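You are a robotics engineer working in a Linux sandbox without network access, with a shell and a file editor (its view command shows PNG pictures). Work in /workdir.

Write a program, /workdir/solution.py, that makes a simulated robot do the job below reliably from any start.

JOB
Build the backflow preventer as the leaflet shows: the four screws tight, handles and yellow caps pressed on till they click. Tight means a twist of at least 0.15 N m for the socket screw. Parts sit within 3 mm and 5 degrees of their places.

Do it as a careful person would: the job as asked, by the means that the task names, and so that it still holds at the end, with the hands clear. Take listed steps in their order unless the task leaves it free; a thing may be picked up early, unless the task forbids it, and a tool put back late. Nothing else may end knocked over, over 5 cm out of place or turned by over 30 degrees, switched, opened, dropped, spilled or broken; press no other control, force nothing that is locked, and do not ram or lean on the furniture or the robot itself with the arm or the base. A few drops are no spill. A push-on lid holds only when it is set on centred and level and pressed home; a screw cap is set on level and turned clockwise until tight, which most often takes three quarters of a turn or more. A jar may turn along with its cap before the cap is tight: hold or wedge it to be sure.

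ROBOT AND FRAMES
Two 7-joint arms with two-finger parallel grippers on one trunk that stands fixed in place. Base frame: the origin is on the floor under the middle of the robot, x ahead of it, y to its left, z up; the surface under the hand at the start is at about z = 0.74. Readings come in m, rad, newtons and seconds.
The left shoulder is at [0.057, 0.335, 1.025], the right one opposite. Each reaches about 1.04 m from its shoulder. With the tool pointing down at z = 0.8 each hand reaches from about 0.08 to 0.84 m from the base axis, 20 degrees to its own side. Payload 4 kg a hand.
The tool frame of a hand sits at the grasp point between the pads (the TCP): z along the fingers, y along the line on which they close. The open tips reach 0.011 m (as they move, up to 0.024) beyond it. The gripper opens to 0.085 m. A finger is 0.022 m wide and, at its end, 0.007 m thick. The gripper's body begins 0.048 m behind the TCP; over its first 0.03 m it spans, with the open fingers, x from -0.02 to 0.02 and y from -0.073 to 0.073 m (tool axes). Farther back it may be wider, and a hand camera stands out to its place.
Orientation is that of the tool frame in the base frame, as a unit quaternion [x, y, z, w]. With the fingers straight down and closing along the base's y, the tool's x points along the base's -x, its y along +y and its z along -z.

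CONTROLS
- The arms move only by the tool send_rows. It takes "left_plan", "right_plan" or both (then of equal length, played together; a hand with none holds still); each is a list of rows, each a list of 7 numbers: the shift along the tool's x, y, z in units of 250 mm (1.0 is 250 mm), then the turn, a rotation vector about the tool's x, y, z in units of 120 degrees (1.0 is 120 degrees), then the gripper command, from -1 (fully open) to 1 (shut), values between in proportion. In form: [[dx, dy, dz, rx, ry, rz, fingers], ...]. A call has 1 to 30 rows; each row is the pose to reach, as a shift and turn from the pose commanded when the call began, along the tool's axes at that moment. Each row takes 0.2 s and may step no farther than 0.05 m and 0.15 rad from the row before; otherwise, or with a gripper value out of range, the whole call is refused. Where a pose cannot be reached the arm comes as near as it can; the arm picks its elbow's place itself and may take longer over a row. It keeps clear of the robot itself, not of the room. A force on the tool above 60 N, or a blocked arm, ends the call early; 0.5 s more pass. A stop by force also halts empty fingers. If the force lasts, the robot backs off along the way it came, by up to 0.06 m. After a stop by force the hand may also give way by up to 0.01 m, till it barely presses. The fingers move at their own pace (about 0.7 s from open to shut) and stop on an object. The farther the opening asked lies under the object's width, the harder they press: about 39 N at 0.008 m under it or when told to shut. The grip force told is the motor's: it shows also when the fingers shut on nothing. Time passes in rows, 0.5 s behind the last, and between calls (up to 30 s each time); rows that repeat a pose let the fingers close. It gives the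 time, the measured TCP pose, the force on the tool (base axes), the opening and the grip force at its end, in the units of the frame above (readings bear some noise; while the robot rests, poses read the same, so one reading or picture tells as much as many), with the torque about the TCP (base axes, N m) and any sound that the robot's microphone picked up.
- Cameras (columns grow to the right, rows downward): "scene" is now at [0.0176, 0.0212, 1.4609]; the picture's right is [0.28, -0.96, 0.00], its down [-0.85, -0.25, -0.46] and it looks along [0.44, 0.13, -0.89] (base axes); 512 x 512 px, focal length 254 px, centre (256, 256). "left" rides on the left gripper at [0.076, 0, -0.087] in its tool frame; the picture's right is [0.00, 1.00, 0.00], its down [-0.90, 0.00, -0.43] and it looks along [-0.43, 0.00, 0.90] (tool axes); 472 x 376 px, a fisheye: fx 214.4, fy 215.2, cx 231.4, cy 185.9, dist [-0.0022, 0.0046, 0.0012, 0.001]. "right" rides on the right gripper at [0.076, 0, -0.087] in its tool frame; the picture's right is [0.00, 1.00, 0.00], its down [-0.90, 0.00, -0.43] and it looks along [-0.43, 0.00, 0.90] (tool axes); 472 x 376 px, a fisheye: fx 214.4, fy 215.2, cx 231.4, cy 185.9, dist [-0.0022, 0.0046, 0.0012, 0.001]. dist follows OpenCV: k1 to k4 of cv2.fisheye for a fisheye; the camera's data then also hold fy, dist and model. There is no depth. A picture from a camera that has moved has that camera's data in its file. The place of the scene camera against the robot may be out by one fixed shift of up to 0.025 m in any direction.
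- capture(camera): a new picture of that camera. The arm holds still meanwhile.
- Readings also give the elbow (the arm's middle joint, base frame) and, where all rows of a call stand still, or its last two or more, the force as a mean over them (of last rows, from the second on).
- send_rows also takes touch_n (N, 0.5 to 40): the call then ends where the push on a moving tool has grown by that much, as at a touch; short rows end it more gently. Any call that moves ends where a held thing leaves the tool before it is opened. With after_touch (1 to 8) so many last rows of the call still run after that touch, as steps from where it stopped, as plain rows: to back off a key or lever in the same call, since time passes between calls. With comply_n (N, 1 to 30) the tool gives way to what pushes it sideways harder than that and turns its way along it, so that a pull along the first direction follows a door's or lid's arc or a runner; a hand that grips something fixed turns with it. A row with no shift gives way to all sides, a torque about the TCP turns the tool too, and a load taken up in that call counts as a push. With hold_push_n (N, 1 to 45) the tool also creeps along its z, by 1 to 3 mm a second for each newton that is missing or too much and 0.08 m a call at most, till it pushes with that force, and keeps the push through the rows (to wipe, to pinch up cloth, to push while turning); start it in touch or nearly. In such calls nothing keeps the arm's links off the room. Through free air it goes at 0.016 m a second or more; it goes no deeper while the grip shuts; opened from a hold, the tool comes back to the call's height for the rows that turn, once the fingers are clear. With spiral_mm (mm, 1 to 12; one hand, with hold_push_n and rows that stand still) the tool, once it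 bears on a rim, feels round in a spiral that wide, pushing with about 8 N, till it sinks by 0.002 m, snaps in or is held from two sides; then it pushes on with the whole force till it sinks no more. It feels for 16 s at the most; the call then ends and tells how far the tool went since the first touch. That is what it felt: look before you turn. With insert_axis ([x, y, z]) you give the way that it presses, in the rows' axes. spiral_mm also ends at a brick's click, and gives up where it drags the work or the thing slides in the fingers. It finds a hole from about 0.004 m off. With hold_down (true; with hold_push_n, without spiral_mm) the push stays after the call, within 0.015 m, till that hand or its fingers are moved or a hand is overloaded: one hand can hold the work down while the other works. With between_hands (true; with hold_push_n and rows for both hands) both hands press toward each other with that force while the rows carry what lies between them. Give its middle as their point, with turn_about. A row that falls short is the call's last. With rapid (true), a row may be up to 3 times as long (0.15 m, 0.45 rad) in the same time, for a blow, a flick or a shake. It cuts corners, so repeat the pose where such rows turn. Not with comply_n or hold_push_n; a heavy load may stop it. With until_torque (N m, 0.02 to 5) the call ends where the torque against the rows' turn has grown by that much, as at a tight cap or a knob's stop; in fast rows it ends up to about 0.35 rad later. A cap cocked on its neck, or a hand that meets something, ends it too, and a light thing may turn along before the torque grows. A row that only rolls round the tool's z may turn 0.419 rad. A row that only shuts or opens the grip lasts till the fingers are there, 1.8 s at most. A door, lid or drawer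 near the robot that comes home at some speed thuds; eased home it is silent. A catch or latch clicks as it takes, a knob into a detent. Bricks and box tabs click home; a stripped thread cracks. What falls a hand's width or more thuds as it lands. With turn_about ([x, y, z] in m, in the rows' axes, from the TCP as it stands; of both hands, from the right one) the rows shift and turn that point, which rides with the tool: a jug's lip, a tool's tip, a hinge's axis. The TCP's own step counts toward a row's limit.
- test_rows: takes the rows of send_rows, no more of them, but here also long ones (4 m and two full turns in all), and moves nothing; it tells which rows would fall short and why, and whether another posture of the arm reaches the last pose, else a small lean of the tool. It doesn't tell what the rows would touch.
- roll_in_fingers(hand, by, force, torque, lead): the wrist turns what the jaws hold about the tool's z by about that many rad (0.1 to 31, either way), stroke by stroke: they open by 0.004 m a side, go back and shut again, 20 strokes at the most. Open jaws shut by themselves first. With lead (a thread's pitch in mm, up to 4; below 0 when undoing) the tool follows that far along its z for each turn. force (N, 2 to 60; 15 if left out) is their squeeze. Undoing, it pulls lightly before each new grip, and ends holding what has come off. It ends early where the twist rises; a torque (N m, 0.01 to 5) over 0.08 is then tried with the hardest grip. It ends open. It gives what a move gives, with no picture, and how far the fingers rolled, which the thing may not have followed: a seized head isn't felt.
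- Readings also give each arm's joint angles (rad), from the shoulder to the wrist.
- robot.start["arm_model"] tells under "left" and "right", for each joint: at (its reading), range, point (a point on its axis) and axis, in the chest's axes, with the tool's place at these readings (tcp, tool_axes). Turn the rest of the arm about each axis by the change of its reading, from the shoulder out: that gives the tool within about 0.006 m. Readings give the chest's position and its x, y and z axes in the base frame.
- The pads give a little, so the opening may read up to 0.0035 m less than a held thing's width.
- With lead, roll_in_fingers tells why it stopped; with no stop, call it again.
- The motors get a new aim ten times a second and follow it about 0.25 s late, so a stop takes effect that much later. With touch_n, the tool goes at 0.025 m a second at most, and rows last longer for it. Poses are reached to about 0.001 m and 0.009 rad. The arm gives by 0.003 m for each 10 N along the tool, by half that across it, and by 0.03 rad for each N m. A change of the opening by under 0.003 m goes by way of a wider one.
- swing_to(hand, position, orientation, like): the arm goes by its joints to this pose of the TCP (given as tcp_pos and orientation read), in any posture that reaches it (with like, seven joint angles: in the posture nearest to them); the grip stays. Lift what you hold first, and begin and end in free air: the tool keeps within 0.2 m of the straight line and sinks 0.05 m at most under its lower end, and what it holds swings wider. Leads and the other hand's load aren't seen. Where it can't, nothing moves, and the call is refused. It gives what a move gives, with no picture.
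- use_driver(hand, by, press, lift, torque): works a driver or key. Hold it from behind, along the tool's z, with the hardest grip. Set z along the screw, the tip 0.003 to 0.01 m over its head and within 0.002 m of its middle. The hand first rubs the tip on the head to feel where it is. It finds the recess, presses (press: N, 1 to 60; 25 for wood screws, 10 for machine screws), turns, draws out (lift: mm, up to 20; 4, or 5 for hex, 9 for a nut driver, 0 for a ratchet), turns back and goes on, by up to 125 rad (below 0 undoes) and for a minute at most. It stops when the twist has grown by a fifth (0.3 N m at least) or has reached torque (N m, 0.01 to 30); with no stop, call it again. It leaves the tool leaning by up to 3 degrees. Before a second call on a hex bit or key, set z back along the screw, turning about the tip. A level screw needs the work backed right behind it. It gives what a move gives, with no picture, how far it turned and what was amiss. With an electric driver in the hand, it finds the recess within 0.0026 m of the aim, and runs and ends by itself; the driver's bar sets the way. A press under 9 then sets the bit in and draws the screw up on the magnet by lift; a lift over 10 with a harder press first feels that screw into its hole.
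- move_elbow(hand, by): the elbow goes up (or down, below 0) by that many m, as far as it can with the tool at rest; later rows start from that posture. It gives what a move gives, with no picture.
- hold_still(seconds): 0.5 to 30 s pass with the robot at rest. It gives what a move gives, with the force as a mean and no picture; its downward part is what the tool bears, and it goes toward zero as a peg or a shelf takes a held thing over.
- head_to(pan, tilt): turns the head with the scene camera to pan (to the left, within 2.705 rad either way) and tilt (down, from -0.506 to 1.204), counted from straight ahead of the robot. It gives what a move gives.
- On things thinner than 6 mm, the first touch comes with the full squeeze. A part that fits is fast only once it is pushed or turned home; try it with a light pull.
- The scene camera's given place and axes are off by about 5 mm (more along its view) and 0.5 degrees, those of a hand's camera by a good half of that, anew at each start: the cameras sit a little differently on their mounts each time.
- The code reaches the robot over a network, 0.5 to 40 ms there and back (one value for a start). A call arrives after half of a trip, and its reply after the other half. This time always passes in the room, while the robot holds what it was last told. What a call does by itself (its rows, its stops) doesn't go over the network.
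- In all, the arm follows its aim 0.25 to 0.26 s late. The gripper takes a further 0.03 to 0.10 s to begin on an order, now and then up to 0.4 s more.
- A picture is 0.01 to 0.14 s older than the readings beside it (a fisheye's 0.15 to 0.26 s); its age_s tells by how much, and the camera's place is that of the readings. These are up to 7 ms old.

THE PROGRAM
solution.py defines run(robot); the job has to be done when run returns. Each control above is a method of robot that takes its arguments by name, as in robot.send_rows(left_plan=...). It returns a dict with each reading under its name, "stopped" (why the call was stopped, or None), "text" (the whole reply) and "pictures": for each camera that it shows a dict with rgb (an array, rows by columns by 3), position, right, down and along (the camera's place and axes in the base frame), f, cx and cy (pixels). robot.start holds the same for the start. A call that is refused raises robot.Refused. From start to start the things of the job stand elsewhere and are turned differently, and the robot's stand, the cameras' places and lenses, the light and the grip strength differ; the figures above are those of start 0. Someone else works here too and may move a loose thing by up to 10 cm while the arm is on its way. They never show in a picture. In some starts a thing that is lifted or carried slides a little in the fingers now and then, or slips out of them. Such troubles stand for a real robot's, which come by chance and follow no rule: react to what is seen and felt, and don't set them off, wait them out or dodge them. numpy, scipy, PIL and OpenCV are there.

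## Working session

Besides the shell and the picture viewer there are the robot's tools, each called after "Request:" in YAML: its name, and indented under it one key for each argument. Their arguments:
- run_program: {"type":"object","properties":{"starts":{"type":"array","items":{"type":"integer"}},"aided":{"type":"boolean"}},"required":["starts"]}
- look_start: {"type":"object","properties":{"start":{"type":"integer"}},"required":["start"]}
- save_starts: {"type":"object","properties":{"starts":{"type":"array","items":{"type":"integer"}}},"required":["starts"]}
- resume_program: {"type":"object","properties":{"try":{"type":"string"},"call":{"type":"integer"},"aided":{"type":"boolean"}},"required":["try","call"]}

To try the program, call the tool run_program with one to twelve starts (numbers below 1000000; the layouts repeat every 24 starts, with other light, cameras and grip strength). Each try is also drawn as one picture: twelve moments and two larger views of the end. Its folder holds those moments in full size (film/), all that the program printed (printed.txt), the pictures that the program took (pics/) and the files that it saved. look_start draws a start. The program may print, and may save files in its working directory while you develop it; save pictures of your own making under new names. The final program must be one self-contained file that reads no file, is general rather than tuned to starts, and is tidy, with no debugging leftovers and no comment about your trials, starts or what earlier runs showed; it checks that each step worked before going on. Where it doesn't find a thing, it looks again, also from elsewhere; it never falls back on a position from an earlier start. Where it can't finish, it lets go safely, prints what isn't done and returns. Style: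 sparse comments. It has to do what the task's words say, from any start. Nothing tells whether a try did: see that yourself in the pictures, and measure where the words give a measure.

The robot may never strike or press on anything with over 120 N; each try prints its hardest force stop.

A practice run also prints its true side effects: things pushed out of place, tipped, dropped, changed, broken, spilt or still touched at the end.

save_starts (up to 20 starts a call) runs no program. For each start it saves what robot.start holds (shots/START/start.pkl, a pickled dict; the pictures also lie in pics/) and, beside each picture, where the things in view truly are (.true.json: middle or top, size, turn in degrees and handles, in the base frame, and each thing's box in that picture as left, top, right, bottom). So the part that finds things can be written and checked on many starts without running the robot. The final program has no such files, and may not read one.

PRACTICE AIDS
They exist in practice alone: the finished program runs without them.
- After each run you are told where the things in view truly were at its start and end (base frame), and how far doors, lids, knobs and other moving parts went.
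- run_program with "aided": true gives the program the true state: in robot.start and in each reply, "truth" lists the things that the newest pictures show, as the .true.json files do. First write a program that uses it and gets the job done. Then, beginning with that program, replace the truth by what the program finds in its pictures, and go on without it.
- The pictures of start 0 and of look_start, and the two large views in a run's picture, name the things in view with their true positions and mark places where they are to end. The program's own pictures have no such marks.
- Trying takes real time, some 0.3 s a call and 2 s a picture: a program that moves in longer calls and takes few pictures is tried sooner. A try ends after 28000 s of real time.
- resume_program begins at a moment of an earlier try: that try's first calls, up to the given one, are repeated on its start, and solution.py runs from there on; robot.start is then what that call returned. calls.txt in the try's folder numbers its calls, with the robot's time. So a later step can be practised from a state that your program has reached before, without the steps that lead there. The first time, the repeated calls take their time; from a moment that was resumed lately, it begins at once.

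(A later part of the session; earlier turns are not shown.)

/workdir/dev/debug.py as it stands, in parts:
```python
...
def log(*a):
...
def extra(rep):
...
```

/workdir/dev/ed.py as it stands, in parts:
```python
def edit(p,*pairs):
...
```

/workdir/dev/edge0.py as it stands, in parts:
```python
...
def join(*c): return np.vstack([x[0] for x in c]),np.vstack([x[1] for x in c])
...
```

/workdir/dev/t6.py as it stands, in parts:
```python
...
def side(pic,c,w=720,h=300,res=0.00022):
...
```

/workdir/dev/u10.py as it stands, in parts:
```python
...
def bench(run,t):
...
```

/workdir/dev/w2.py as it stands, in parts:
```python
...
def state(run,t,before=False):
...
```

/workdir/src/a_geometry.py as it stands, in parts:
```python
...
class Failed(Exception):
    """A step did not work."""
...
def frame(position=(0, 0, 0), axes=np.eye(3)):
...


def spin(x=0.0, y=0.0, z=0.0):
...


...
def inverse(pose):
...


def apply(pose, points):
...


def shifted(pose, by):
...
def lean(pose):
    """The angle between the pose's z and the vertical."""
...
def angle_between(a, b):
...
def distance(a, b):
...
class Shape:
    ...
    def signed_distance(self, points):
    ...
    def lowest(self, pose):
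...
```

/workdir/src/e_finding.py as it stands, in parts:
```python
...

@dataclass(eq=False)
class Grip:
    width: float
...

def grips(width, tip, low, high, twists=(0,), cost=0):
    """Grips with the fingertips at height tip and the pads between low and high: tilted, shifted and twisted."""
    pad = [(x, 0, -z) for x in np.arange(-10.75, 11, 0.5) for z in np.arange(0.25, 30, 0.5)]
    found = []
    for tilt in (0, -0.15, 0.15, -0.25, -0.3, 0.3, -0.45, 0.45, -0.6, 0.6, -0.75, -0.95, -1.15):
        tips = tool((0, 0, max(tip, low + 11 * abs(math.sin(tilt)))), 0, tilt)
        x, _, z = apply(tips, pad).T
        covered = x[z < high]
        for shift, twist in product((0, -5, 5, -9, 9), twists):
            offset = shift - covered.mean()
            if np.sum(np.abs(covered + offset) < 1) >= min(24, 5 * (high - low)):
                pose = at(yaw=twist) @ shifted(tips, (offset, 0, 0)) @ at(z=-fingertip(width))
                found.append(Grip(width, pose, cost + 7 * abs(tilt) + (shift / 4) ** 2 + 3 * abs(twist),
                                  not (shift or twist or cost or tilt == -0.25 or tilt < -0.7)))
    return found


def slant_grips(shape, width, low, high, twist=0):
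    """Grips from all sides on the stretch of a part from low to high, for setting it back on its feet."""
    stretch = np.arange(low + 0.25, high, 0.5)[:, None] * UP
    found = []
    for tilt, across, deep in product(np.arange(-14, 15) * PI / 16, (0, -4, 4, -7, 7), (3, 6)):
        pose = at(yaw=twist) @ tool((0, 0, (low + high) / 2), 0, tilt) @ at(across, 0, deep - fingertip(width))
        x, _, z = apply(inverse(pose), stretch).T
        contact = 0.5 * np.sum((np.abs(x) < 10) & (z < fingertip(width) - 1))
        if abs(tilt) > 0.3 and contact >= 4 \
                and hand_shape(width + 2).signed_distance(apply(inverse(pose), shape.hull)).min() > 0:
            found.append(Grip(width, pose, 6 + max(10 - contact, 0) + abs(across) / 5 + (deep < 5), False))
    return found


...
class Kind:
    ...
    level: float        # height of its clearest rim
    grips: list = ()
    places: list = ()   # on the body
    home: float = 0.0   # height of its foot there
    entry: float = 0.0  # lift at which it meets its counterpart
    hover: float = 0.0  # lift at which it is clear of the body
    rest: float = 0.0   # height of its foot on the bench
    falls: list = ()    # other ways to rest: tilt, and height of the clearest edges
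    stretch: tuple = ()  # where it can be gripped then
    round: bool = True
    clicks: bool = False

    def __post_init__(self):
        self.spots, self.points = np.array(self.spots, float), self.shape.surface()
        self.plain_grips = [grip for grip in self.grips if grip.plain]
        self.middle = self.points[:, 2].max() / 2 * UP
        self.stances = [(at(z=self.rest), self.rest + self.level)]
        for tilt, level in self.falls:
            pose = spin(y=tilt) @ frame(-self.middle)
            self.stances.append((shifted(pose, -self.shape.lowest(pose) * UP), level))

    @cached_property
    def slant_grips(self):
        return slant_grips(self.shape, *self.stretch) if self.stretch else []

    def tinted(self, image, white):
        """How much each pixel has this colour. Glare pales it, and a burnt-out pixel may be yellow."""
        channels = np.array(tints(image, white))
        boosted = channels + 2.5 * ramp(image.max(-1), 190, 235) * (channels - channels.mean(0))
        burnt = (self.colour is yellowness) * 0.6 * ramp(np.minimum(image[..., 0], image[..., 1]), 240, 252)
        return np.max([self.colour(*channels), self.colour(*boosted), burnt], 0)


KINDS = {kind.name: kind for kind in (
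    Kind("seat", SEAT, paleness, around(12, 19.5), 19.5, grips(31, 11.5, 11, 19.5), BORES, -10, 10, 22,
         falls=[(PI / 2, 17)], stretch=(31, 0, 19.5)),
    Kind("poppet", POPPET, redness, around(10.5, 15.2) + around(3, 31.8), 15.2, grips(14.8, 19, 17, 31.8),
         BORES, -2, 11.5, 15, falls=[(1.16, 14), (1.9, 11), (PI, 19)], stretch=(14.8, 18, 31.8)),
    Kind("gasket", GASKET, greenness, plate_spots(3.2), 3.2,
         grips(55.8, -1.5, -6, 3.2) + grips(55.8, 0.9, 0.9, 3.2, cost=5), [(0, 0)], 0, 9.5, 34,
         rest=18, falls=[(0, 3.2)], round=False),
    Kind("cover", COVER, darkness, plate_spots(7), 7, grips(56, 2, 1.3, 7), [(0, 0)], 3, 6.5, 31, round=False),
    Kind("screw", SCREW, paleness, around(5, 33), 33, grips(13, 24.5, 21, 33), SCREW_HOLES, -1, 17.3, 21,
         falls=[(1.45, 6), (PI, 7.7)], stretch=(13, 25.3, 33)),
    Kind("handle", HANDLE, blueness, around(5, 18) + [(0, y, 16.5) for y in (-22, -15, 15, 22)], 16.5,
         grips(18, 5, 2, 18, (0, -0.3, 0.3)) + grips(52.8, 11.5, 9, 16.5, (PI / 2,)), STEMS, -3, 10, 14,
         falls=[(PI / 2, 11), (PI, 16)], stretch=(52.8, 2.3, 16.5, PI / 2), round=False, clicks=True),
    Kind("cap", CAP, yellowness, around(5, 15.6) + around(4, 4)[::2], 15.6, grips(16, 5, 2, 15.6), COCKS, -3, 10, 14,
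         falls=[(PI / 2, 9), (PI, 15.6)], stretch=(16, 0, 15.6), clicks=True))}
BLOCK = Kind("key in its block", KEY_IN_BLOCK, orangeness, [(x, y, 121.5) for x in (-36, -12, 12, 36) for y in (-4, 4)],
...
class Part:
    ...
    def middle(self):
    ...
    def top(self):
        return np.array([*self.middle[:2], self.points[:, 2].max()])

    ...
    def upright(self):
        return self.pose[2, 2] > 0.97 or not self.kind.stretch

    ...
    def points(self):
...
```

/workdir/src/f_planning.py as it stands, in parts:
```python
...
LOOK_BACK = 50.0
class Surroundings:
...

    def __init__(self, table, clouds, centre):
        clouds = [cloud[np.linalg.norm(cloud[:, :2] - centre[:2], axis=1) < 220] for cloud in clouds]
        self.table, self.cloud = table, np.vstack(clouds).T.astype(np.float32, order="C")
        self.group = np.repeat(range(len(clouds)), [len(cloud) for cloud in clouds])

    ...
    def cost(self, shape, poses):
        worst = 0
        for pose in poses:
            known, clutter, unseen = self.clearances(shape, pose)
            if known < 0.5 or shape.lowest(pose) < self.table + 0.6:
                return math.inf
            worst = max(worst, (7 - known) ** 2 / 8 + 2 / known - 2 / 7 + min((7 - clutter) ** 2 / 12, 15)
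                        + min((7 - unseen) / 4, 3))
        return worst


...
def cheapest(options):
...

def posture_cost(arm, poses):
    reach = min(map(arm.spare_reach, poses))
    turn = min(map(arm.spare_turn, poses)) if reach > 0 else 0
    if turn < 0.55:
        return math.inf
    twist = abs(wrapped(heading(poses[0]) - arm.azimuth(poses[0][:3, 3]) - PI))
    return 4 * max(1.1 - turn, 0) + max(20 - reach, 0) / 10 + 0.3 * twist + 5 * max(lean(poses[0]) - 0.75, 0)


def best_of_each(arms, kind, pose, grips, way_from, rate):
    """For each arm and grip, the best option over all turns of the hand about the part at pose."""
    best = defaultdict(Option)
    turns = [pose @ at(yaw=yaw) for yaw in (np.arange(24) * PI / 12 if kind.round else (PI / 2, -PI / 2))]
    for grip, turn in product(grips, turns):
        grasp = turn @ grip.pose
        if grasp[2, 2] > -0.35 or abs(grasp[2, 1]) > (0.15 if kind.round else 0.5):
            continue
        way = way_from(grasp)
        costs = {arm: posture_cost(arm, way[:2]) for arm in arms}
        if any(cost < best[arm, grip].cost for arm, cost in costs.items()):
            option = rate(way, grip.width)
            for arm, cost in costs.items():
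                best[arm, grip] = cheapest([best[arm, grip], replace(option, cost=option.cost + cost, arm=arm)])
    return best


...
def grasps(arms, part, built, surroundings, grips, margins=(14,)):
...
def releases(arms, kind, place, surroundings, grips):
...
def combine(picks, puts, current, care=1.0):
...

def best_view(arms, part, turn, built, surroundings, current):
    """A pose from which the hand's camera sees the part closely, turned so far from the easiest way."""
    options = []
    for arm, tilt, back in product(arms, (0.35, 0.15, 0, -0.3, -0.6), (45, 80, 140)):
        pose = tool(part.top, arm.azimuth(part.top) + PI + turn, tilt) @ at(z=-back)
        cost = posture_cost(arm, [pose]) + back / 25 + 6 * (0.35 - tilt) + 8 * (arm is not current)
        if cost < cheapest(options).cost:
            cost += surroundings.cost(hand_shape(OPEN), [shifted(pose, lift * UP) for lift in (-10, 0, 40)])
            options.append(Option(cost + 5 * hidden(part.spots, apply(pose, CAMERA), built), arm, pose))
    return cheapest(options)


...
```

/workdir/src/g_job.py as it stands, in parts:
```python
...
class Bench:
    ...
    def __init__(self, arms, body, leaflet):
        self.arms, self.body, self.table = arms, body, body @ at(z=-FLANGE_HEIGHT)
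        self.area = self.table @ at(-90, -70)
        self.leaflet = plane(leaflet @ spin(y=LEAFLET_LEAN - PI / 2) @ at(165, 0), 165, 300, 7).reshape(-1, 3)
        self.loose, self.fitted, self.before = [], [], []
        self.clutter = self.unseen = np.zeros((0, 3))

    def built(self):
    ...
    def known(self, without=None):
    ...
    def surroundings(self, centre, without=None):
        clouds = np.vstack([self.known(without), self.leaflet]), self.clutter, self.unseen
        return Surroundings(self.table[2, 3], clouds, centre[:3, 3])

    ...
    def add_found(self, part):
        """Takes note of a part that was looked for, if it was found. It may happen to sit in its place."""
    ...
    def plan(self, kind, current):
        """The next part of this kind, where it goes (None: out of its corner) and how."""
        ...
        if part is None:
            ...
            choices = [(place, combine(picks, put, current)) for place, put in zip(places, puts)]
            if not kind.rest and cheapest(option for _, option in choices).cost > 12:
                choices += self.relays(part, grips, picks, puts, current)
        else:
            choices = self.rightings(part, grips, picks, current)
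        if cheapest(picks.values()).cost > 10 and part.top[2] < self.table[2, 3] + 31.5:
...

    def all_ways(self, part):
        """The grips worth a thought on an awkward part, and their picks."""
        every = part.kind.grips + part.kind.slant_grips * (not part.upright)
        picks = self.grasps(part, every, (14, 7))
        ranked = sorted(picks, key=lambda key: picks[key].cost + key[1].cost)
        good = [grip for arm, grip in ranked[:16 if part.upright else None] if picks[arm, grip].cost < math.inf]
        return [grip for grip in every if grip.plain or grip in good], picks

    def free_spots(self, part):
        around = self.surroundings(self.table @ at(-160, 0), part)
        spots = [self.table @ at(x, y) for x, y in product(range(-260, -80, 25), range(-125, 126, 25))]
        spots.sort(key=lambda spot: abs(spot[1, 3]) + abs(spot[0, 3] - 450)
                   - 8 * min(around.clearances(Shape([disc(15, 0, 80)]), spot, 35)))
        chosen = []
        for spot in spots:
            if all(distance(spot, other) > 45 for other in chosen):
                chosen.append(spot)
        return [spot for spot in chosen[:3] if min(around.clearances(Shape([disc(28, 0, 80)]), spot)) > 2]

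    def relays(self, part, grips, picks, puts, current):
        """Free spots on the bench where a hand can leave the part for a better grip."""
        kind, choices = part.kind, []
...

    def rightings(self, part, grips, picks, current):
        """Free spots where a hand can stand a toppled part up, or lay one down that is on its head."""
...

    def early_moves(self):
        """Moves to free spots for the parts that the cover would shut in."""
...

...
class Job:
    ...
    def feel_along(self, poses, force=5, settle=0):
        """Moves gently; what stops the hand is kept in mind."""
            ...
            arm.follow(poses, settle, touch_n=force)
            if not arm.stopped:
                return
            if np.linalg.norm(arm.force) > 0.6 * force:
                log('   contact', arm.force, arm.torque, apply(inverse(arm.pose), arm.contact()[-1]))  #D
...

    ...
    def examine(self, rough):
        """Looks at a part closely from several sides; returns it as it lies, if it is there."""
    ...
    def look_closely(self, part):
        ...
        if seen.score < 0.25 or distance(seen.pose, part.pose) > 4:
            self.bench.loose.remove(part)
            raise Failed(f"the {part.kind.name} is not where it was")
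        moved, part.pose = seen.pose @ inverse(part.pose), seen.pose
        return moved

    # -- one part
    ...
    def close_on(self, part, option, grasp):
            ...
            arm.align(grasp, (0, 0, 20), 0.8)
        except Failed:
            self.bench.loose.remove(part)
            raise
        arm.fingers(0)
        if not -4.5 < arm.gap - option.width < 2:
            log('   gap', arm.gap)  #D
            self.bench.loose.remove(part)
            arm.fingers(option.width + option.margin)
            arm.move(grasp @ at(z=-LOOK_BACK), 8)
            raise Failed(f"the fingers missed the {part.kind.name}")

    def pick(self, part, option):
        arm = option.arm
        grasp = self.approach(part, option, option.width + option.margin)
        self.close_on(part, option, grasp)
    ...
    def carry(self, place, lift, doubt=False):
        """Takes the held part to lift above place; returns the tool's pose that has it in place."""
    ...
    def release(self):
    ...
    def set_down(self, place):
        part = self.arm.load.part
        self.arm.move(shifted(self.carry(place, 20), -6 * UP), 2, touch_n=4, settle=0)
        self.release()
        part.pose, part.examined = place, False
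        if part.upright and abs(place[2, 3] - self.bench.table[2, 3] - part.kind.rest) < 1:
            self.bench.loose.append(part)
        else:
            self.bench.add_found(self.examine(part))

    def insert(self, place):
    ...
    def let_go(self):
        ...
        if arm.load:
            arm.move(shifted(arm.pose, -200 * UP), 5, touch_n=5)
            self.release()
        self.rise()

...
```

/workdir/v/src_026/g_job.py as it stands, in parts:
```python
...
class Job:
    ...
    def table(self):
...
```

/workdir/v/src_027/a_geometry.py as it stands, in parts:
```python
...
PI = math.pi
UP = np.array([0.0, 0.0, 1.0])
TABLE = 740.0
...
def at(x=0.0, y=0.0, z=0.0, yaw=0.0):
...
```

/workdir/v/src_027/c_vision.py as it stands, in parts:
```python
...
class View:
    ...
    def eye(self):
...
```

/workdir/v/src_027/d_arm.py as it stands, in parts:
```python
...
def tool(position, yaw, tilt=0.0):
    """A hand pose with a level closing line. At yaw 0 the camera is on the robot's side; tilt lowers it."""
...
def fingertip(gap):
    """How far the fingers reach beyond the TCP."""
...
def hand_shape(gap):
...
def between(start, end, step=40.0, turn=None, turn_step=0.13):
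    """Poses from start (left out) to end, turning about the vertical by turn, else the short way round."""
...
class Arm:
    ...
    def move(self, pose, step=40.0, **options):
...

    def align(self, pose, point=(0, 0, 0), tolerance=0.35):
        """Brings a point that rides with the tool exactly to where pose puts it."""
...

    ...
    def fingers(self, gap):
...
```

```bash
cd /workdir && export OMP_NUM_THREADS=1 OPENBLAS_NUM_THREADS=1 && python3 - <<'EOF'
import sys; sys.path.insert(0,'dev')
from ed import edit
edit('src/e_finding.py',
("def grips(width, tip, low, high, twists=(0,), cost=0):","def grips(width, tip, low, high, twists=(0,), cost=0, aside=(0,)):"),
("for shift, twist in product((0, -5, 5, -9, 9), twists):","for shift, twist, far in product((0, -5, 5, -9, 9), twists, aside):"),
("shifted(tips, (offset, 0, 0))","shifted(tips, (offset + far, 0, 0))"),
("(shift / 4) ** 2 + 3 * abs(twist),","(shift / 4) ** 2 + 3 * abs(twist) + abs(far) / 4,"),
("not (shift or twist or cost or","not (shift or twist or far or cost or"),
(("def slant_grips(","@dataclass(eq=False)\nclass Kind"),'''def side_grips(kind, width, patch, half_x, half_z):
    """Grips from all round on two opposite patches of a toppled part. The y of their frame runs between them."""
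    spots = list(product(np.linspace(-half_x, half_x, 5), [0], np.linspace(-half_z, half_z, 15)))
    tilts = [PI / 2] if kind.round and abs(patch[2, 1]) > 0.5 else np.arange(-15, 17) * PI / 16
    found = []
    for tilt, across, deep in product(tilts, (0, -3, 3, -6, 6, -8.5, 8.5), (-0.5, 2, 5)):
        tips = tool((0, 0, 0), 0, tilt) @ at(across, 0, deep)
        x, _, z = apply(inverse(tips), spots).T
        inset = np.minimum(11 - np.abs(x), -z)
        share, pose = np.mean(inset > 1), patch @ tips @ at(z=-fingertip(width))
        if share > 0.25 and inset.max() > 2.8 \\
                and hand_shape(width + 2).signed_distance(apply(inverse(pose), kind.points)).min() > 0:
            found.append(Grip(width, pose, 9 - 3 * share + 1.5 * max(5 - inset.max(), 0), False))
    return found


def sides(width, z, half_height, half_width=0, yaw=0):
    return width, at(z=z, yaw=yaw), half_width, half_height


def ends(length, half_width):
    return length, at(z=length / 2) @ spin(x=PI / 2), half_width, half_width


'''),
("    stretch: tuple = ()  # where it can be gripped then","    patches: list = ()  # where it can be gripped then"),
(("    @cached_property\n    def slant_grips","    def tinted("),'''    @cached_property
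    def side_grips(self):
        return [grip for patch in self.patches for grip in side_grips(self, *patch)]

    @cached_property
    def turns(self):
        """The turns about its axis under which a grip stays the same."""
        return [at(yaw=yaw) for yaw in (np.arange(24) * PI / 12 if self.round else (PI / 2, -PI / 2))]

'''),
("falls=[(PI / 2, 17)], stretch=(31, 0, 19.5))","falls=[(PI / 2, 17)], patches=[sides(31, 9.7, 9.7), ends(19.5, 11)])"),
("(PI, 19)], stretch=(14.8, 18, 31.8))","(PI, 19)],\n         patches=[sides(26, 13.8, 1.4), ends(31.8, 5)])"),
("""         grips(55.8, -1.5, -6, 3.2) + grips(55.8, 0.9, 0.9, 3.2, cost=5), [(0, 0)], 0, 9.5, 34,
         rest=18,""","""         grips(55.8, -1.5, -6, 3.2) + grips(55.8, 0.9, 0.9, 3.2, cost=5, aside=(0, -20, 20))
         + grips(18.8, 0.9, 0.9, 3.2, (PI / 2,))[:1], [(0, 0)], 0, 9.5, 34, rest=18,"""),
("grips(56, 2, 1.3, 7), [(0, 0)], 3, 6.5, 31, round=False)","grips(56, 2, 1.3, 7, aside=(0, -16, 16)),\n         [(0, 0)], 3, 6.5, 31, round=False)"),
("stretch=(13, 25.3, 33))","patches=[sides(13, 29.1, 3.8), sides(8, 11, 10), ends(33, 2.8)])"),
("stretch=(52.8, 2.3, 16.5, PI / 2), round=False, clicks=True","patches=[sides(52.8, 9.4, 7, 2.5, PI / 2), ends(18.3, 6)],\n         round=False, clicks=True"),
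("stretch=(16, 0, 15.6), clicks","patches=[sides(16, 7.8, 7.8), ends(15.6, 5)], clicks"),
("not self.kind.stretch","not self.kind.patches"),
("        return np.array([*self.middle[:2], self.points[:, 2].max()])","""        points = self.points
        highest = points[points[:, 2] > points[:, 2].max() - 0.5]
        return np.array([*(highest.min(0) + highest.max(0))[:2] / 2, points[:, 2].max()])"""))
edit('src/f_planning.py',
('''    def __init__(self, table, clouds, centre):''','''    def __init__(self, table, clouds, centre, failures):
        self.failures = [pose for pose in failures if np.linalg.norm(pose[:3, 3] - centre) < 80]'''),
("""        return worst
""","""        return worst + 6 * sum(distance(poses[0], failure) < 12 and angle_between(poses[0], failure) < 0.5
                               for failure in self.failures)
"""),
("""    return 4 * max(1.1 - turn, 0) + max(20 - reach, 0) / 10 + 0.3 * twist + 5 * max(lean(poses[0]) - 0.75, 0)
""","""    return 4 * max(1.1 - turn, 0) + max(20 - reach, 0) / 10 + 0.3 * twist + lean_cost(poses[0])
"""),
("def posture_cost(",'''def lean_cost(pose):
    if pose[2, 2] > -0.35 or abs(pose[2, 1]) > 0.52:
        return math.inf
    return 5 * max(lean(pose) - 0.75, 0) + 6 * abs(pose[2, 1])


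def setting_cost(kind, grip, stance):
    """The least cost of holding a part in this stance on a bare table."""
    poses = [stance @ turn @ grip.pose for turn in kind.turns]
    return min((lean_cost(pose) for pose in poses if hand_shape(grip.width).lowest(pose) > 0.6), default=math.inf)


@lru_cache(maxsize=None)
def righting_grips(kind, fall):
    """The best grips for standing up a part from one of its stances."""
    costs = {grip: grip.cost + sum(setting_cost(kind, grip, kind.stances[k][0]) for k in (0, fall))
             for grip in kind.side_grips}
    return [grip for grip in sorted(costs, key=costs.get)[:12] if costs[grip] < math.inf]


def posture_cost('''),
("""    turns = [pose @ at(yaw=yaw) for yaw in (np.arange(24) * PI / 12 if kind.round else (PI / 2, -PI / 2))]
    for grip, turn in product(grips, turns):
        grasp = turn @ grip.pose
        if grasp[2, 2] > -0.35 or abs(grasp[2, 1]) > (0.15 if kind.round else 0.5):
            continue
""","""    for grip, turn in product(grips, kind.turns):
        grasp = pose @ turn @ grip.pose
        if lean_cost(grasp) == math.inf or hand_shape(grip.width).lowest(grasp) < TABLE:
            continue
"""))
edit('src/g_job.py',
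("self.loose, self.fitted, self.before = [], [], []","self.loose, self.fitted, self.before, self.failures = [], [], [], []"),
("clouds, centre[:3, 3])","clouds, centre[:3, 3], self.failures)"),
("            if not kind.rest and cheapest(option for _, option in choices).cost > 12:","            if cheapest(option for _, option in choices).cost > 12 + kind.rest:"),
("self.rightings(part, grips, picks, current)","self.rightings(part, picks, current)"),
("""        every = part.kind.grips + part.kind.slant_grips * (not part.upright)
        picks = self.grasps(part, every, (14, 7))
        ranked = sorted(picks, key=lambda key: picks[key].cost + key[1].cost)
        good = [grip for arm, grip in ranked[:16 if part.upright else None] if picks[arm, grip].cost < math.inf]
        return [grip for grip in every if grip.plain or grip in good], picks
""","""        every = part.kind.grips + (part.kind.side_grips if not part.upright else [])
        picks = self.grasps(part, every, (14, 7))
        good = best_grips(picks, 16)
        return [grip for grip in every if grip.plain or grip in good], picks
"""),
(("    def free_spots(","    def relays("),'''    def free_spots(self, part):
        """Spots in front of the body with the most room round them."""
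        cloud = np.vstack([self.known(part), self.clutter])
        spots = [self.table @ at(x, y) for x, y in product(range(-260, -80, 15), range(-135, 136, 15))]
        room = KDTree(cloud[:, :2]).query([spot[:2, 3] for spot in spots])[0]
        merit = np.minimum(room, 70) - [0.08 * math.hypot(spot[0, 3] - 450, spot[1, 3]) for spot in spots]
        chosen = []
        for k in np.argsort(-merit):
            if room[k] > 25 and all(distance(spots[k], other) > 45 for other in chosen):
                chosen.append(spots[k])
        return chosen[:3]

'''),
(("    def rightings(","    def early_moves("),'''    def rightings(self, part, picks, current):
        """Free spots where a hand can stand a toppled part up, or else lay it down so that this can be done next."""
        kind, spots = part.kind, self.free_spots(part)
        around = {id(spot): self.surroundings(spot, part) for spot in spots}

        def puts(spot, stance, grips, count=12):
            places = [spot @ at(yaw=k * PI / 6) @ stance for k in range(count)]
            return [(place, releases(self.arms, kind, place, around[id(spot)], grips)) for place in places]

        def standing(grips):
            return [put for spot in spots for put in puts(spot, np.eye(4), grips, 1 if kind.round else 6)]

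        def suited(stance, count):
            return best_grips(picks, count, lambda grip: setting_cost(kind, grip, stance))

        choices = [(place, combine(picks, put, current)) for place, put in standing(suited(np.eye(4), 24))]
        for fall, (stance, _) in enumerate(kind.stances):
            if lean(stance) > 0.1 and cheapest(option for _, option in choices).cost > 18:
                grips = righting_grips(kind, fall)
                later, now = standing(grips), suited(stance, 6)
                for spot in spots:
                    for place, put in puts(spot, stance, now):
                        first = combine(picks, put, current, 0.5)
                        if first.cost < math.inf:
                            there = grasps(self.arms, Part(kind, place), self.built(), around[id(spot)], grips)
                            second = cheapest(combine(there, last, first.arm) for _, last in later)
                            choices.append((place, replace(first, cost=first.cost + min(second.cost, 40) + 2)))
        return choices

'''),
("""        except Failed:
            self.bench.loose.remove(part)
            raise
        arm.fingers(0)
        if not -4.5 < arm.gap - option.width < 2:
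            log('   gap', arm.gap)  #D
            self.bench.loose.remove(part)
            arm.fingers(option.width + option.margin)
            arm.move(grasp @ at(z=-LOOK_BACK), 8)
            raise Failed(f"the fingers missed the {part.kind.name}")
""","""            arm.fingers(0)
            if not -4.5 < arm.gap - option.width < 2:
                log('   gap', arm.gap)  #D
                arm.fingers(option.width + option.margin)
                arm.move(grasp @ at(z=-LOOK_BACK), 8)
                raise Failed(f"the fingers missed the {part.kind.name}")
        except Failed:
            self.bench.loose.remove(part)
            self.bench.failures.append(grasp)
            raise
"""),
("""            if not arm.stopped:
                return
            if np.linalg.norm(arm.force) > 0.6""","""            if not arm.stopped or distance(arm.pose, poses[-1]) < 1.2:
                return
            if np.linalg.norm(arm.force) > 0.6"""),
("""        self.arm.move(shifted(self.carry(place, 20), -6 * UP), 2, touch_n=4, settle=0)
        self.release()
        part.pose, part.examined = place, False
        if part.upright and abs(place[2, 3] - self.bench.table[2, 3] - part.kind.rest) < 1:
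            self.bench.loose.append(part)
        else:
            self.bench.add_found(self.examine(part))
""","""        self.arm.touch_down(shifted(self.carry(place, 20), -8 * UP), 2)
        self.release()
        self.bench.add_found(self.examine(Part(part.kind, place)))
"""),
("""        self.bench.loose.remove(part)
        self.feel_along(between(arm.pose, shifted(press, 3 * UP), 5))
        arm.move(shifted(press, -3 * UP), 1, touch_n=4, settle=0)
""","""        self.bench.loose.remove(part)
        self.bench.failures.append(press)
        self.feel_along(between(arm.pose, shifted(press, 3 * UP), 5))
        arm.touch_down(shifted(press, -4 * UP), 1)
"""),
("            arm.move(shifted(arm.pose, -200 * UP), 5, touch_n=5)\n","            arm.touch_down(shifted(arm.pose, -200 * UP), 5)\n"))
edit('src/f_planning.py',
("def best_view(",'''def best_grips(picks, count, extra=lambda grip: 0):
    costs = defaultdict(lambda: math.inf)
    for (_, grip), pick in picks.items():
        if pick.cost < math.inf:
            costs[grip] = min(costs[grip], pick.cost + grip.cost + extra(grip))
    return [grip for grip in sorted(costs, key=costs.get)[:count] if costs[grip] < math.inf]


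def best_view('''))
edit('src/d_arm.py',
("    def align(",'''    def touch_down(self, pose, step):
        """Moves toward the pose until the tool has met something twice at the same place."""
        for attempt in range(5):
            start = self.pose
            self.move(pose, step, touch_n=4, settle=0)
            if not self.stopped or attempt and distance(start, self.pose) < 1:
                return

    def align('''))
EOF
cat > dev/w6.py <<'EOF'
from w2 import *
def posed(K,m,ax,yaw=0):
    ax=np.array(ax,float); ax/=np.linalg.norm(ax)
    return Part(K,at(*m,math.atan2(ax[1],ax[0]) if abs(ax[2])<0.999 else yaw)@spin(y=math.acos(ax[2]))@frame(-K.middle),True)
CASES=[(1,447,'poppet',(375.1,92.1,751.7),(-0.79,-0.51,-0.32)),(0,518,'poppet',(233.5,-68.3,751.7),(-0.79,0.49,-0.32)),(2,561,'handle',(640,68.9,748.3),(-0.68,-0.73,0)),(4,441,'handle',(470.6,-10.9,748.3),(1,0.06,0)),
 (5,404,'cap',(438.4,29,748),(0.33,-0.94,0)),(5,842,'cap',(576,74,748),(0.45,-0.89,0)),(1,229,'seat',(545,111,807),(0.1,-1,0.05)),(7,880,'screw',(515,151,745.6),(0.75,0.66,0.12)),
 (6,243,'gasket',(483.2,84.1,801.6),(0,0,1),np.radians(-11)),(8,241,'gasket',(370.9,230.8,757.7),(-0.08,0,1)),(3,254,'poppet',(381,172,755.9),(0,0,-1)),(2,183,'cap',(683,34,747.8),(0,0,-1)),
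 (5,233,'handle',(420.8,-88.4,749.15),(0,0,-1)),(7,432,'screw',(525,183,756.5),(0,0,-1))]
def case(i):
    s,t,k,m,ax,*y=CASES[i]; B=state(f'027_start{s}',t); K=KINDS[k]; p=posed(K,m,ax,*y); B.loose=[q for q in B.loose if q.kind is not K or np.linalg.norm(q.middle-p.middle)>15]; B.add_found(p); return B,p
def chain(B,p,n=4):
    K=p.kind; out=[]; B.loose=[q for q in B.loose if q is p or q.kind is not K or not p.upright]
    for _ in range(n):
        t0=time.time()
        try: q,place,o=B.plan(K,None)
        except Failed as e: out.append('FAIL'); break
        B.loose.remove(q)
        sg=lambda P: np.degrees(lean(P))*-np.sign(P[2,0])
        out.append('%s %.0f %s w%.0f %.0f>%.0f (%.0fs)'%('drag' if place is None else 'fit' if place[2,3]>770 else 'stand' if place[2,2]>0.99 else 'lay',o.cost,o.arm.side[0],o.width,sg(o.grasp),sg(o.release),time.time()-t0))
        if place is None: p=Part(K,shifted(q.pose,(o.release-o.grasp)[:3,3]),True)
        elif place[2,3]>770 or place[2,2]>0.99 and K.patches: break
        else: p=Part(K,place,True)
        B.add_found(p)
    return ' | '.join(out)
if __name__=='__main__':
  for i in map(int,sys.argv[1:]):
    B,p=case(i); print(i,CASES[i][2],'%.2f'%p.pose[2,2],(inverse(B.body)@p.pose)[:3,3].round(),len(p.kind.side_grips),chain(B,p),flush=True)
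EOF
(timeout 550 python3 dev/w6.py 0 1 2 3 4 12 > o1.txt 2>&1 & timeout 550 python3 dev/w6.py 5 6 7 8 9 10 11 13 > o2.txt 2>&1; wait); cat o1.txt o2.txt | sed -e 's/np.float64//g' -e 's/  */ /g' | cut -c1-330
```

```text
0 poppet -0.32 [-157. 10. -43.] 335 lay 13 r w26 -8>35 (6s) | stand 5 r w15 41>-26 (5s)
1 poppet -0.33 [-249. -216. -43.] 335 lay 14 r w26 41>-1 (6s) | stand 5 r w15 41>-26 (5s)
2 handle 0.00 [-99. 85. -52.] 1226 stand 11 l w53 -45>45 (3s)
3 handle 0.00 [ -83. -102. -52.] 1226 lay 17 r w53 11>11 (6s) | stand 11 r w53 45>-45 (3s)
4 cap 0.00 [-159. 96. -52.] 529 stand 15 l w16 34>-56 (2s)
12 handle -1.00 [-174. -29. -42.] 1226 lay 21 l w53 45>-45 (2s) | stand 12 l w53 -45>45 (4s)
5 cap 0.00 [-22. 141. -52.] 529 FAIL
6 seat 0.05 [-1. 30. 7.] 527 stand 18 r w31 -42>45 (9s)
7 screw 0.12 [-92. -0. -56.] 725 FAIL
8 gasket 1.00 [-12. -6. 0.] 0 FAIL
9 gasket 1.00 [-174. 191. -44.] 0 fit 12 r w19 -5>0 (0s)
10 poppet -1.00 [-214. 82. -28.] 335 lay 17 r w26 -68>46 (12s) | stand 5 r w15 41>-26 (4s)
11 cap -1.00 [-62. 44. -44.] 529 lay 28 l w16 23>-67 (8s) | stand 14 l w16 -64>26 (2s)
13 screw -1.00 [-70. 43. -27.] 725 FAIL
```

```bash
cd /workdir && wc -l src/*.py && cat src/a_geometry.py src/b_models.py
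```

```text
   193 src/a_geometry.py
    32 src/b_models.py
   168 src/c_vision.py
   249 src/d_arm.py
   489 src/e_finding.py
   189 src/f_planning.py
   762 src/g_job.py
  2082 total
"""Builds the backflow preventer. Lengths are in mm, angles in rad, forces in N."""
import math
from collections import defaultdict
from contextlib import suppress
from copy import copy
from dataclasses import dataclass, replace
from functools import cached_property, lru_cache, partial
from itertools import product, zip_longest

import cv2
import numpy as np
from scipy import ndimage
from scipy.optimize import least_squares, linear_sum_assignment
from scipy.spatial import ConvexHull, KDTree
from scipy.spatial.transform import Rotation

PI = math.pi
UP = np.array([0.0, 0.0, 1.0])
TABLE = 740.0
FLANGE_HEIGHT = 60.0
LEAFLET_LEAN = 0.61


class Failed(Exception):
    """A step did not work."""


class Lost(Failed):
    """A part is nowhere to be seen."""


# ---------------------------------------------------------------- frames

def frame(position=(0, 0, 0), axes=np.eye(3)):
    pose = np.eye(4)
    pose[:3, :3], pose[:3, 3] = axes, position
    return pose


def spin(x=0.0, y=0.0, z=0.0):
    return frame(axes=Rotation.from_rotvec([x, y, z]).as_matrix())


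def at(x=0.0, y=0.0, z=0.0, yaw=0.0):
    c, s = math.cos(yaw), math.sin(yaw)
    return np.array([[c, -s, 0, x], [s, c, 0, y], [0, 0, 1, z], [0, 0, 0, 1.0]])


def inverse(pose):
    return frame(-pose[:3, 3] @ pose[:3, :3], pose[:3, :3].T)


def apply(pose, points):
    return np.asarray(points, float) @ pose[:3, :3].T + pose[:3, 3]


def shifted(pose, by):
    return frame(pose[:3, 3] + by, pose[:3, :3])


def turned(pose, point, turn):
    """The pose turned about a point, by a rotation vector in the base's axes."""
    return frame(point) @ spin(*turn) @ frame(-point) @ pose


def wrapped(angle):
    return (angle + PI) % (2 * PI) - PI


def heading(pose):
    return math.atan2(-pose[0, 1], pose[1, 1])


def lean(pose):
    """The angle between the pose's z and the vertical."""
    return math.acos(min(abs(pose[2, 2]), 1))


def angle_between(a, b):
    return math.acos(np.clip((np.sum(a[:3, :3] * b[:3, :3]) - 1) / 2, -1, 1))


def distance(a, b):
    return float(np.linalg.norm(a[:3, 3] - b[:3, 3]))


# ---------------------------------------------------------------- shapes

def disc(radius, low, high, x=0, y=0):
    return x, y, radius, radius, radius, low, high


def slab(half_x, half_y, low, high, x=0, y=0, corner=0):
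    return x, y, half_x, half_y, corner, low, high


def rim(x, y, half_x, half_y, corner, z, step):
    """Points and tangents along a level rectangle with rounded corners."""
    points, tangents = [], []
    for k, (sx, sy) in enumerate(((1, 1), (-1, 1), (-1, -1), (1, -1))):
        centre = np.array([x + sx * (half_x - corner), y + sy * (half_y - corner), z])
        count = math.ceil(corner * PI / 2 / step)
        for a in (k + (np.arange(count) + 0.5) / max(count, 1)) * PI / 2:
            points.append(centre + corner * np.array([math.cos(a), math.sin(a), 0]))
            tangents.append([-math.sin(a), math.cos(a), 0])
        a, length = (k + 1) * PI / 2, 2 * ((half_x, half_y)[k % 2] - corner)
        out, along = np.array([math.cos(a), math.sin(a), 0]), np.array([-math.sin(a), math.cos(a), 0])
        count = math.ceil(length / step)
        for s in (np.arange(count) + 0.5) / max(count, 1) * length:
            points.append(centre + corner * out + s * along)
            tangents.append(along)
    return np.array(points), np.array(tangents)


class Shape:
    """A union of upright prisms. Holes are circles (x, y, radius, z) on their faces."""

    def __init__(self, prisms, holes=(), step=2.0):
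        self.prisms, self.holes, self.step = np.array(prisms, float), list(holes), step
        self._widths = {}

    def signed_distance(self, points):
        x, y, half_x, half_y, corner, low, high = self.prisms.T
        dx = np.abs(points[..., :1] - x) - half_x + corner
        dy = np.abs(points[..., 1:2] - y) - half_y + corner
        side = np.hypot(np.maximum(dx, 0), np.maximum(dy, 0)) + np.minimum(np.maximum(dx, dy), 0) - corner
        end = np.maximum(low - points[..., 2:], points[..., 2:] - high)
        return (np.hypot(np.maximum(side, 0), np.maximum(end, 0)) + np.minimum(np.maximum(side, end), 0)).min(-1)

    def clearance(self, points):
        """The signed distance, with the holes drilled through."""
        return np.max([self.signed_distance(points)]
                      + [radius - np.hypot(*(points[:, :2] - (x, y)).T) for x, y, radius, _ in self.holes], 0)

    def may_be_near(self, columns, limit):
        """A quick test of points, given as columns, against the shape's width at their height."""
        x, y, half_x, half_y, _, low, high = self.prisms.T
        base = low.min() - limit - 2
        if limit not in self._widths:
            levels = np.arange(base, high.max() + limit + 4)[:, None]
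            there = (levels > low - limit - 1) & (levels < high + limit)
            self._widths[limit] = [((np.abs(middle) + half + limit) * there).max(1).astype(np.float32)
                                   for middle, half in ((x, half_x), (y, half_y))]
        wide, deep = (widths.take((columns[2] - base).astype(int), mode="clip") for widths in self._widths[limit])
        return (np.abs(columns[0]) < wide) & (np.abs(columns[1]) < deep)

    def hides(self, points, eye):
        """Which points the shape covers as seen from eye."""
        rays = eye - points
        rays /= np.linalg.norm(rays, axis=1, keepdims=True)
        reach = 1.2 * 1.28 ** np.arange(19)
        return (self.signed_distance(points[:, None] + reach[:, None] * rays[:, None]) < -0.05).any(1)

    @cached_property
    def rims(self):
        return ([rim(*p[:5], z, self.step) for p in self.prisms for z in p[5:]]
                + [rim(x, y, r, r, r, z, self.step) for x, y, r, z in self.holes])

    @cached_property
    def hull(self):
        points = self.surface(8)
        return points[ConvexHull(points).vertices]

    def lowest(self, pose):
        return (self.hull @ pose[2, :3]).min() + pose[2, 3]

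    def outline(self, eye):
        """Points and tangents of the edges that show from eye."""
        pieces = list(self.rims)
        for x, y, half_x, half_y, radius, low, high in self.prisms:
            way, feet = eye[:2] - (x, y), []
            if half_x == half_y == radius < np.linalg.norm(way):
                angles = math.atan2(way[1], way[0]) + np.array([-1, 1]) * math.acos(radius / np.linalg.norm(way))
                feet = [(x + radius * math.cos(a), y + radius * math.sin(a), 0) for a in angles]
            elif not radius:
                feet = [(x + a * half_x, y + b * half_y, 0) for a, b in product((-1, 1), repeat=2)]
            z = np.arange(low + 1, high - 0.5, self.step)
            pieces += [(foot + z[:, None] * UP, np.tile(UP, (len(z), 1))) for foot in feet]
        points, tangents = (np.vstack(p) for p in zip(*pieces))
        seen = (self.signed_distance(points) > -0.05) & ~self.hides(points, eye)
        return points[seen], tangents[seen]

    def surface(self, step=3.0):
        rings = []
        for x, y, half_x, half_y, corner, low, high in self.prisms:
            ring = rim(x, y, half_x, half_y, corner, 0, step)[0]
            ring = np.vstack([ring, [(x + a * half_x, y + b * half_y, 0) for a in (-1, 1) for b in (-1, 1)
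                                     if not corner] or ring[:1]])
            rings += [ring + z * UP for z in np.linspace(low, high, 2 + int((high - low) / step / 1.5))]
            for share in np.arange(0, 1, 2 * step / min(half_x, half_y)):
                rings.append((ring[::2] - (x, y, 0)) * share + (x, y, high))
        points = np.vstack(rings)
        return points[self.signed_distance(points) > -0.5]


BORES = [(0, -21), (0, 21)]
SCREW_HOLES = [(-18, 58), (18, -58), (18, 58), (-18, -58)]
STEMS = [(0, -130), (0, 130)]
COCKS = [(0, -90), (0, 90), (-50, 0)]


def plate_holes(radius, z, places):
    return [(x, y, radius, z) for x, y in places]


FLANGE = Shape([slab(28, 69, -0.1, 0, corner=9)], plate_holes(15.7, 0, BORES) + plate_holes(4, 0, SCREW_HOLES), 3)
BODY = Shape([slab(28, 69, -10, 0, corner=9), slab(22, 43, -60, -10), slab(14, 185, -47, -17),
              slab(14, 7, -37, -23, x=-36), disc(6.5, -38, -12, -50, 0)]
             + [disc(8.5, -17, -4, x, y) for x, y in COCKS] + [disc(5, -4, 7, x, y) for x, y in COCKS]
             + [p for _, y in STEMS for p in (slab(18, 27, -50, -14, y=y), disc(9, -14, -4, y=y),
                                              slab(4, 4, -4, 7, y=y), slab(18, 8, -60, -14, y=y * 1.28),
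                                              slab(31, 8, -60, -55, y=y * 1.28))], FLANGE.holes)
SEAT = Shape([disc(15.5, 0, 19.5)], [(0, 0, 9, 19.5), (0, 0, 9, 0), (0, 0, 15.5, 3.5), (0, 0, 15.5, 16)])
POPPET = Shape([disc(7.6, 0, 12.4), disc(13, 12.4, 15.2), disc(7.4, 15.2, 31.8)])
GASKET = Shape([slab(27.9, 69, 0, 3.2, corner=9.5)],
               plate_holes(16, 3.2, BORES) + plate_holes(4.8, 3.2, SCREW_HOLES), 3)
COVER = Shape([slab(28, 69, 0, 7, corner=9)] + [disc(8.7, 6, 13.3, x, y) for x, y in SCREW_HOLES]
              + [disc(19.2, 6, 31, x, y) for x, y in BORES], plate_holes(4.8, 13.3, SCREW_HOLES), 3)
SCREW = Shape([disc(4, 0, 25.3), disc(6.5, 25.3, 33)], [(0, 0, 3.3, 33)], 1.5)
HANDLE = Shape([disc(9, 0, 18.3), slab(3.4, 26.4, 2.3, 16.5)], [(0, 0, 4.6, 0), (0, 0, 9, 11.7)])
CAP = Shape([disc(7.3, 0, 13), disc(8, 13, 15.6)], [(0, 0, 5.3, 0)], 1.5)
KEY_IN_BLOCK = Shape([slab(45, 27, 0, 42), disc(3.3, 42, 94), disc(7, 94, 115), slab(48, 7.5, 114.5, 121.5)], step=3)
KEY_PLACE = at(z=10)
KEY_BAR, BAR_ON_KEY = Shape([disc(8, -47, 47)]), at(z=108) @ spin(y=PI / 2)
BODY_POINTS = BODY.surface()
```

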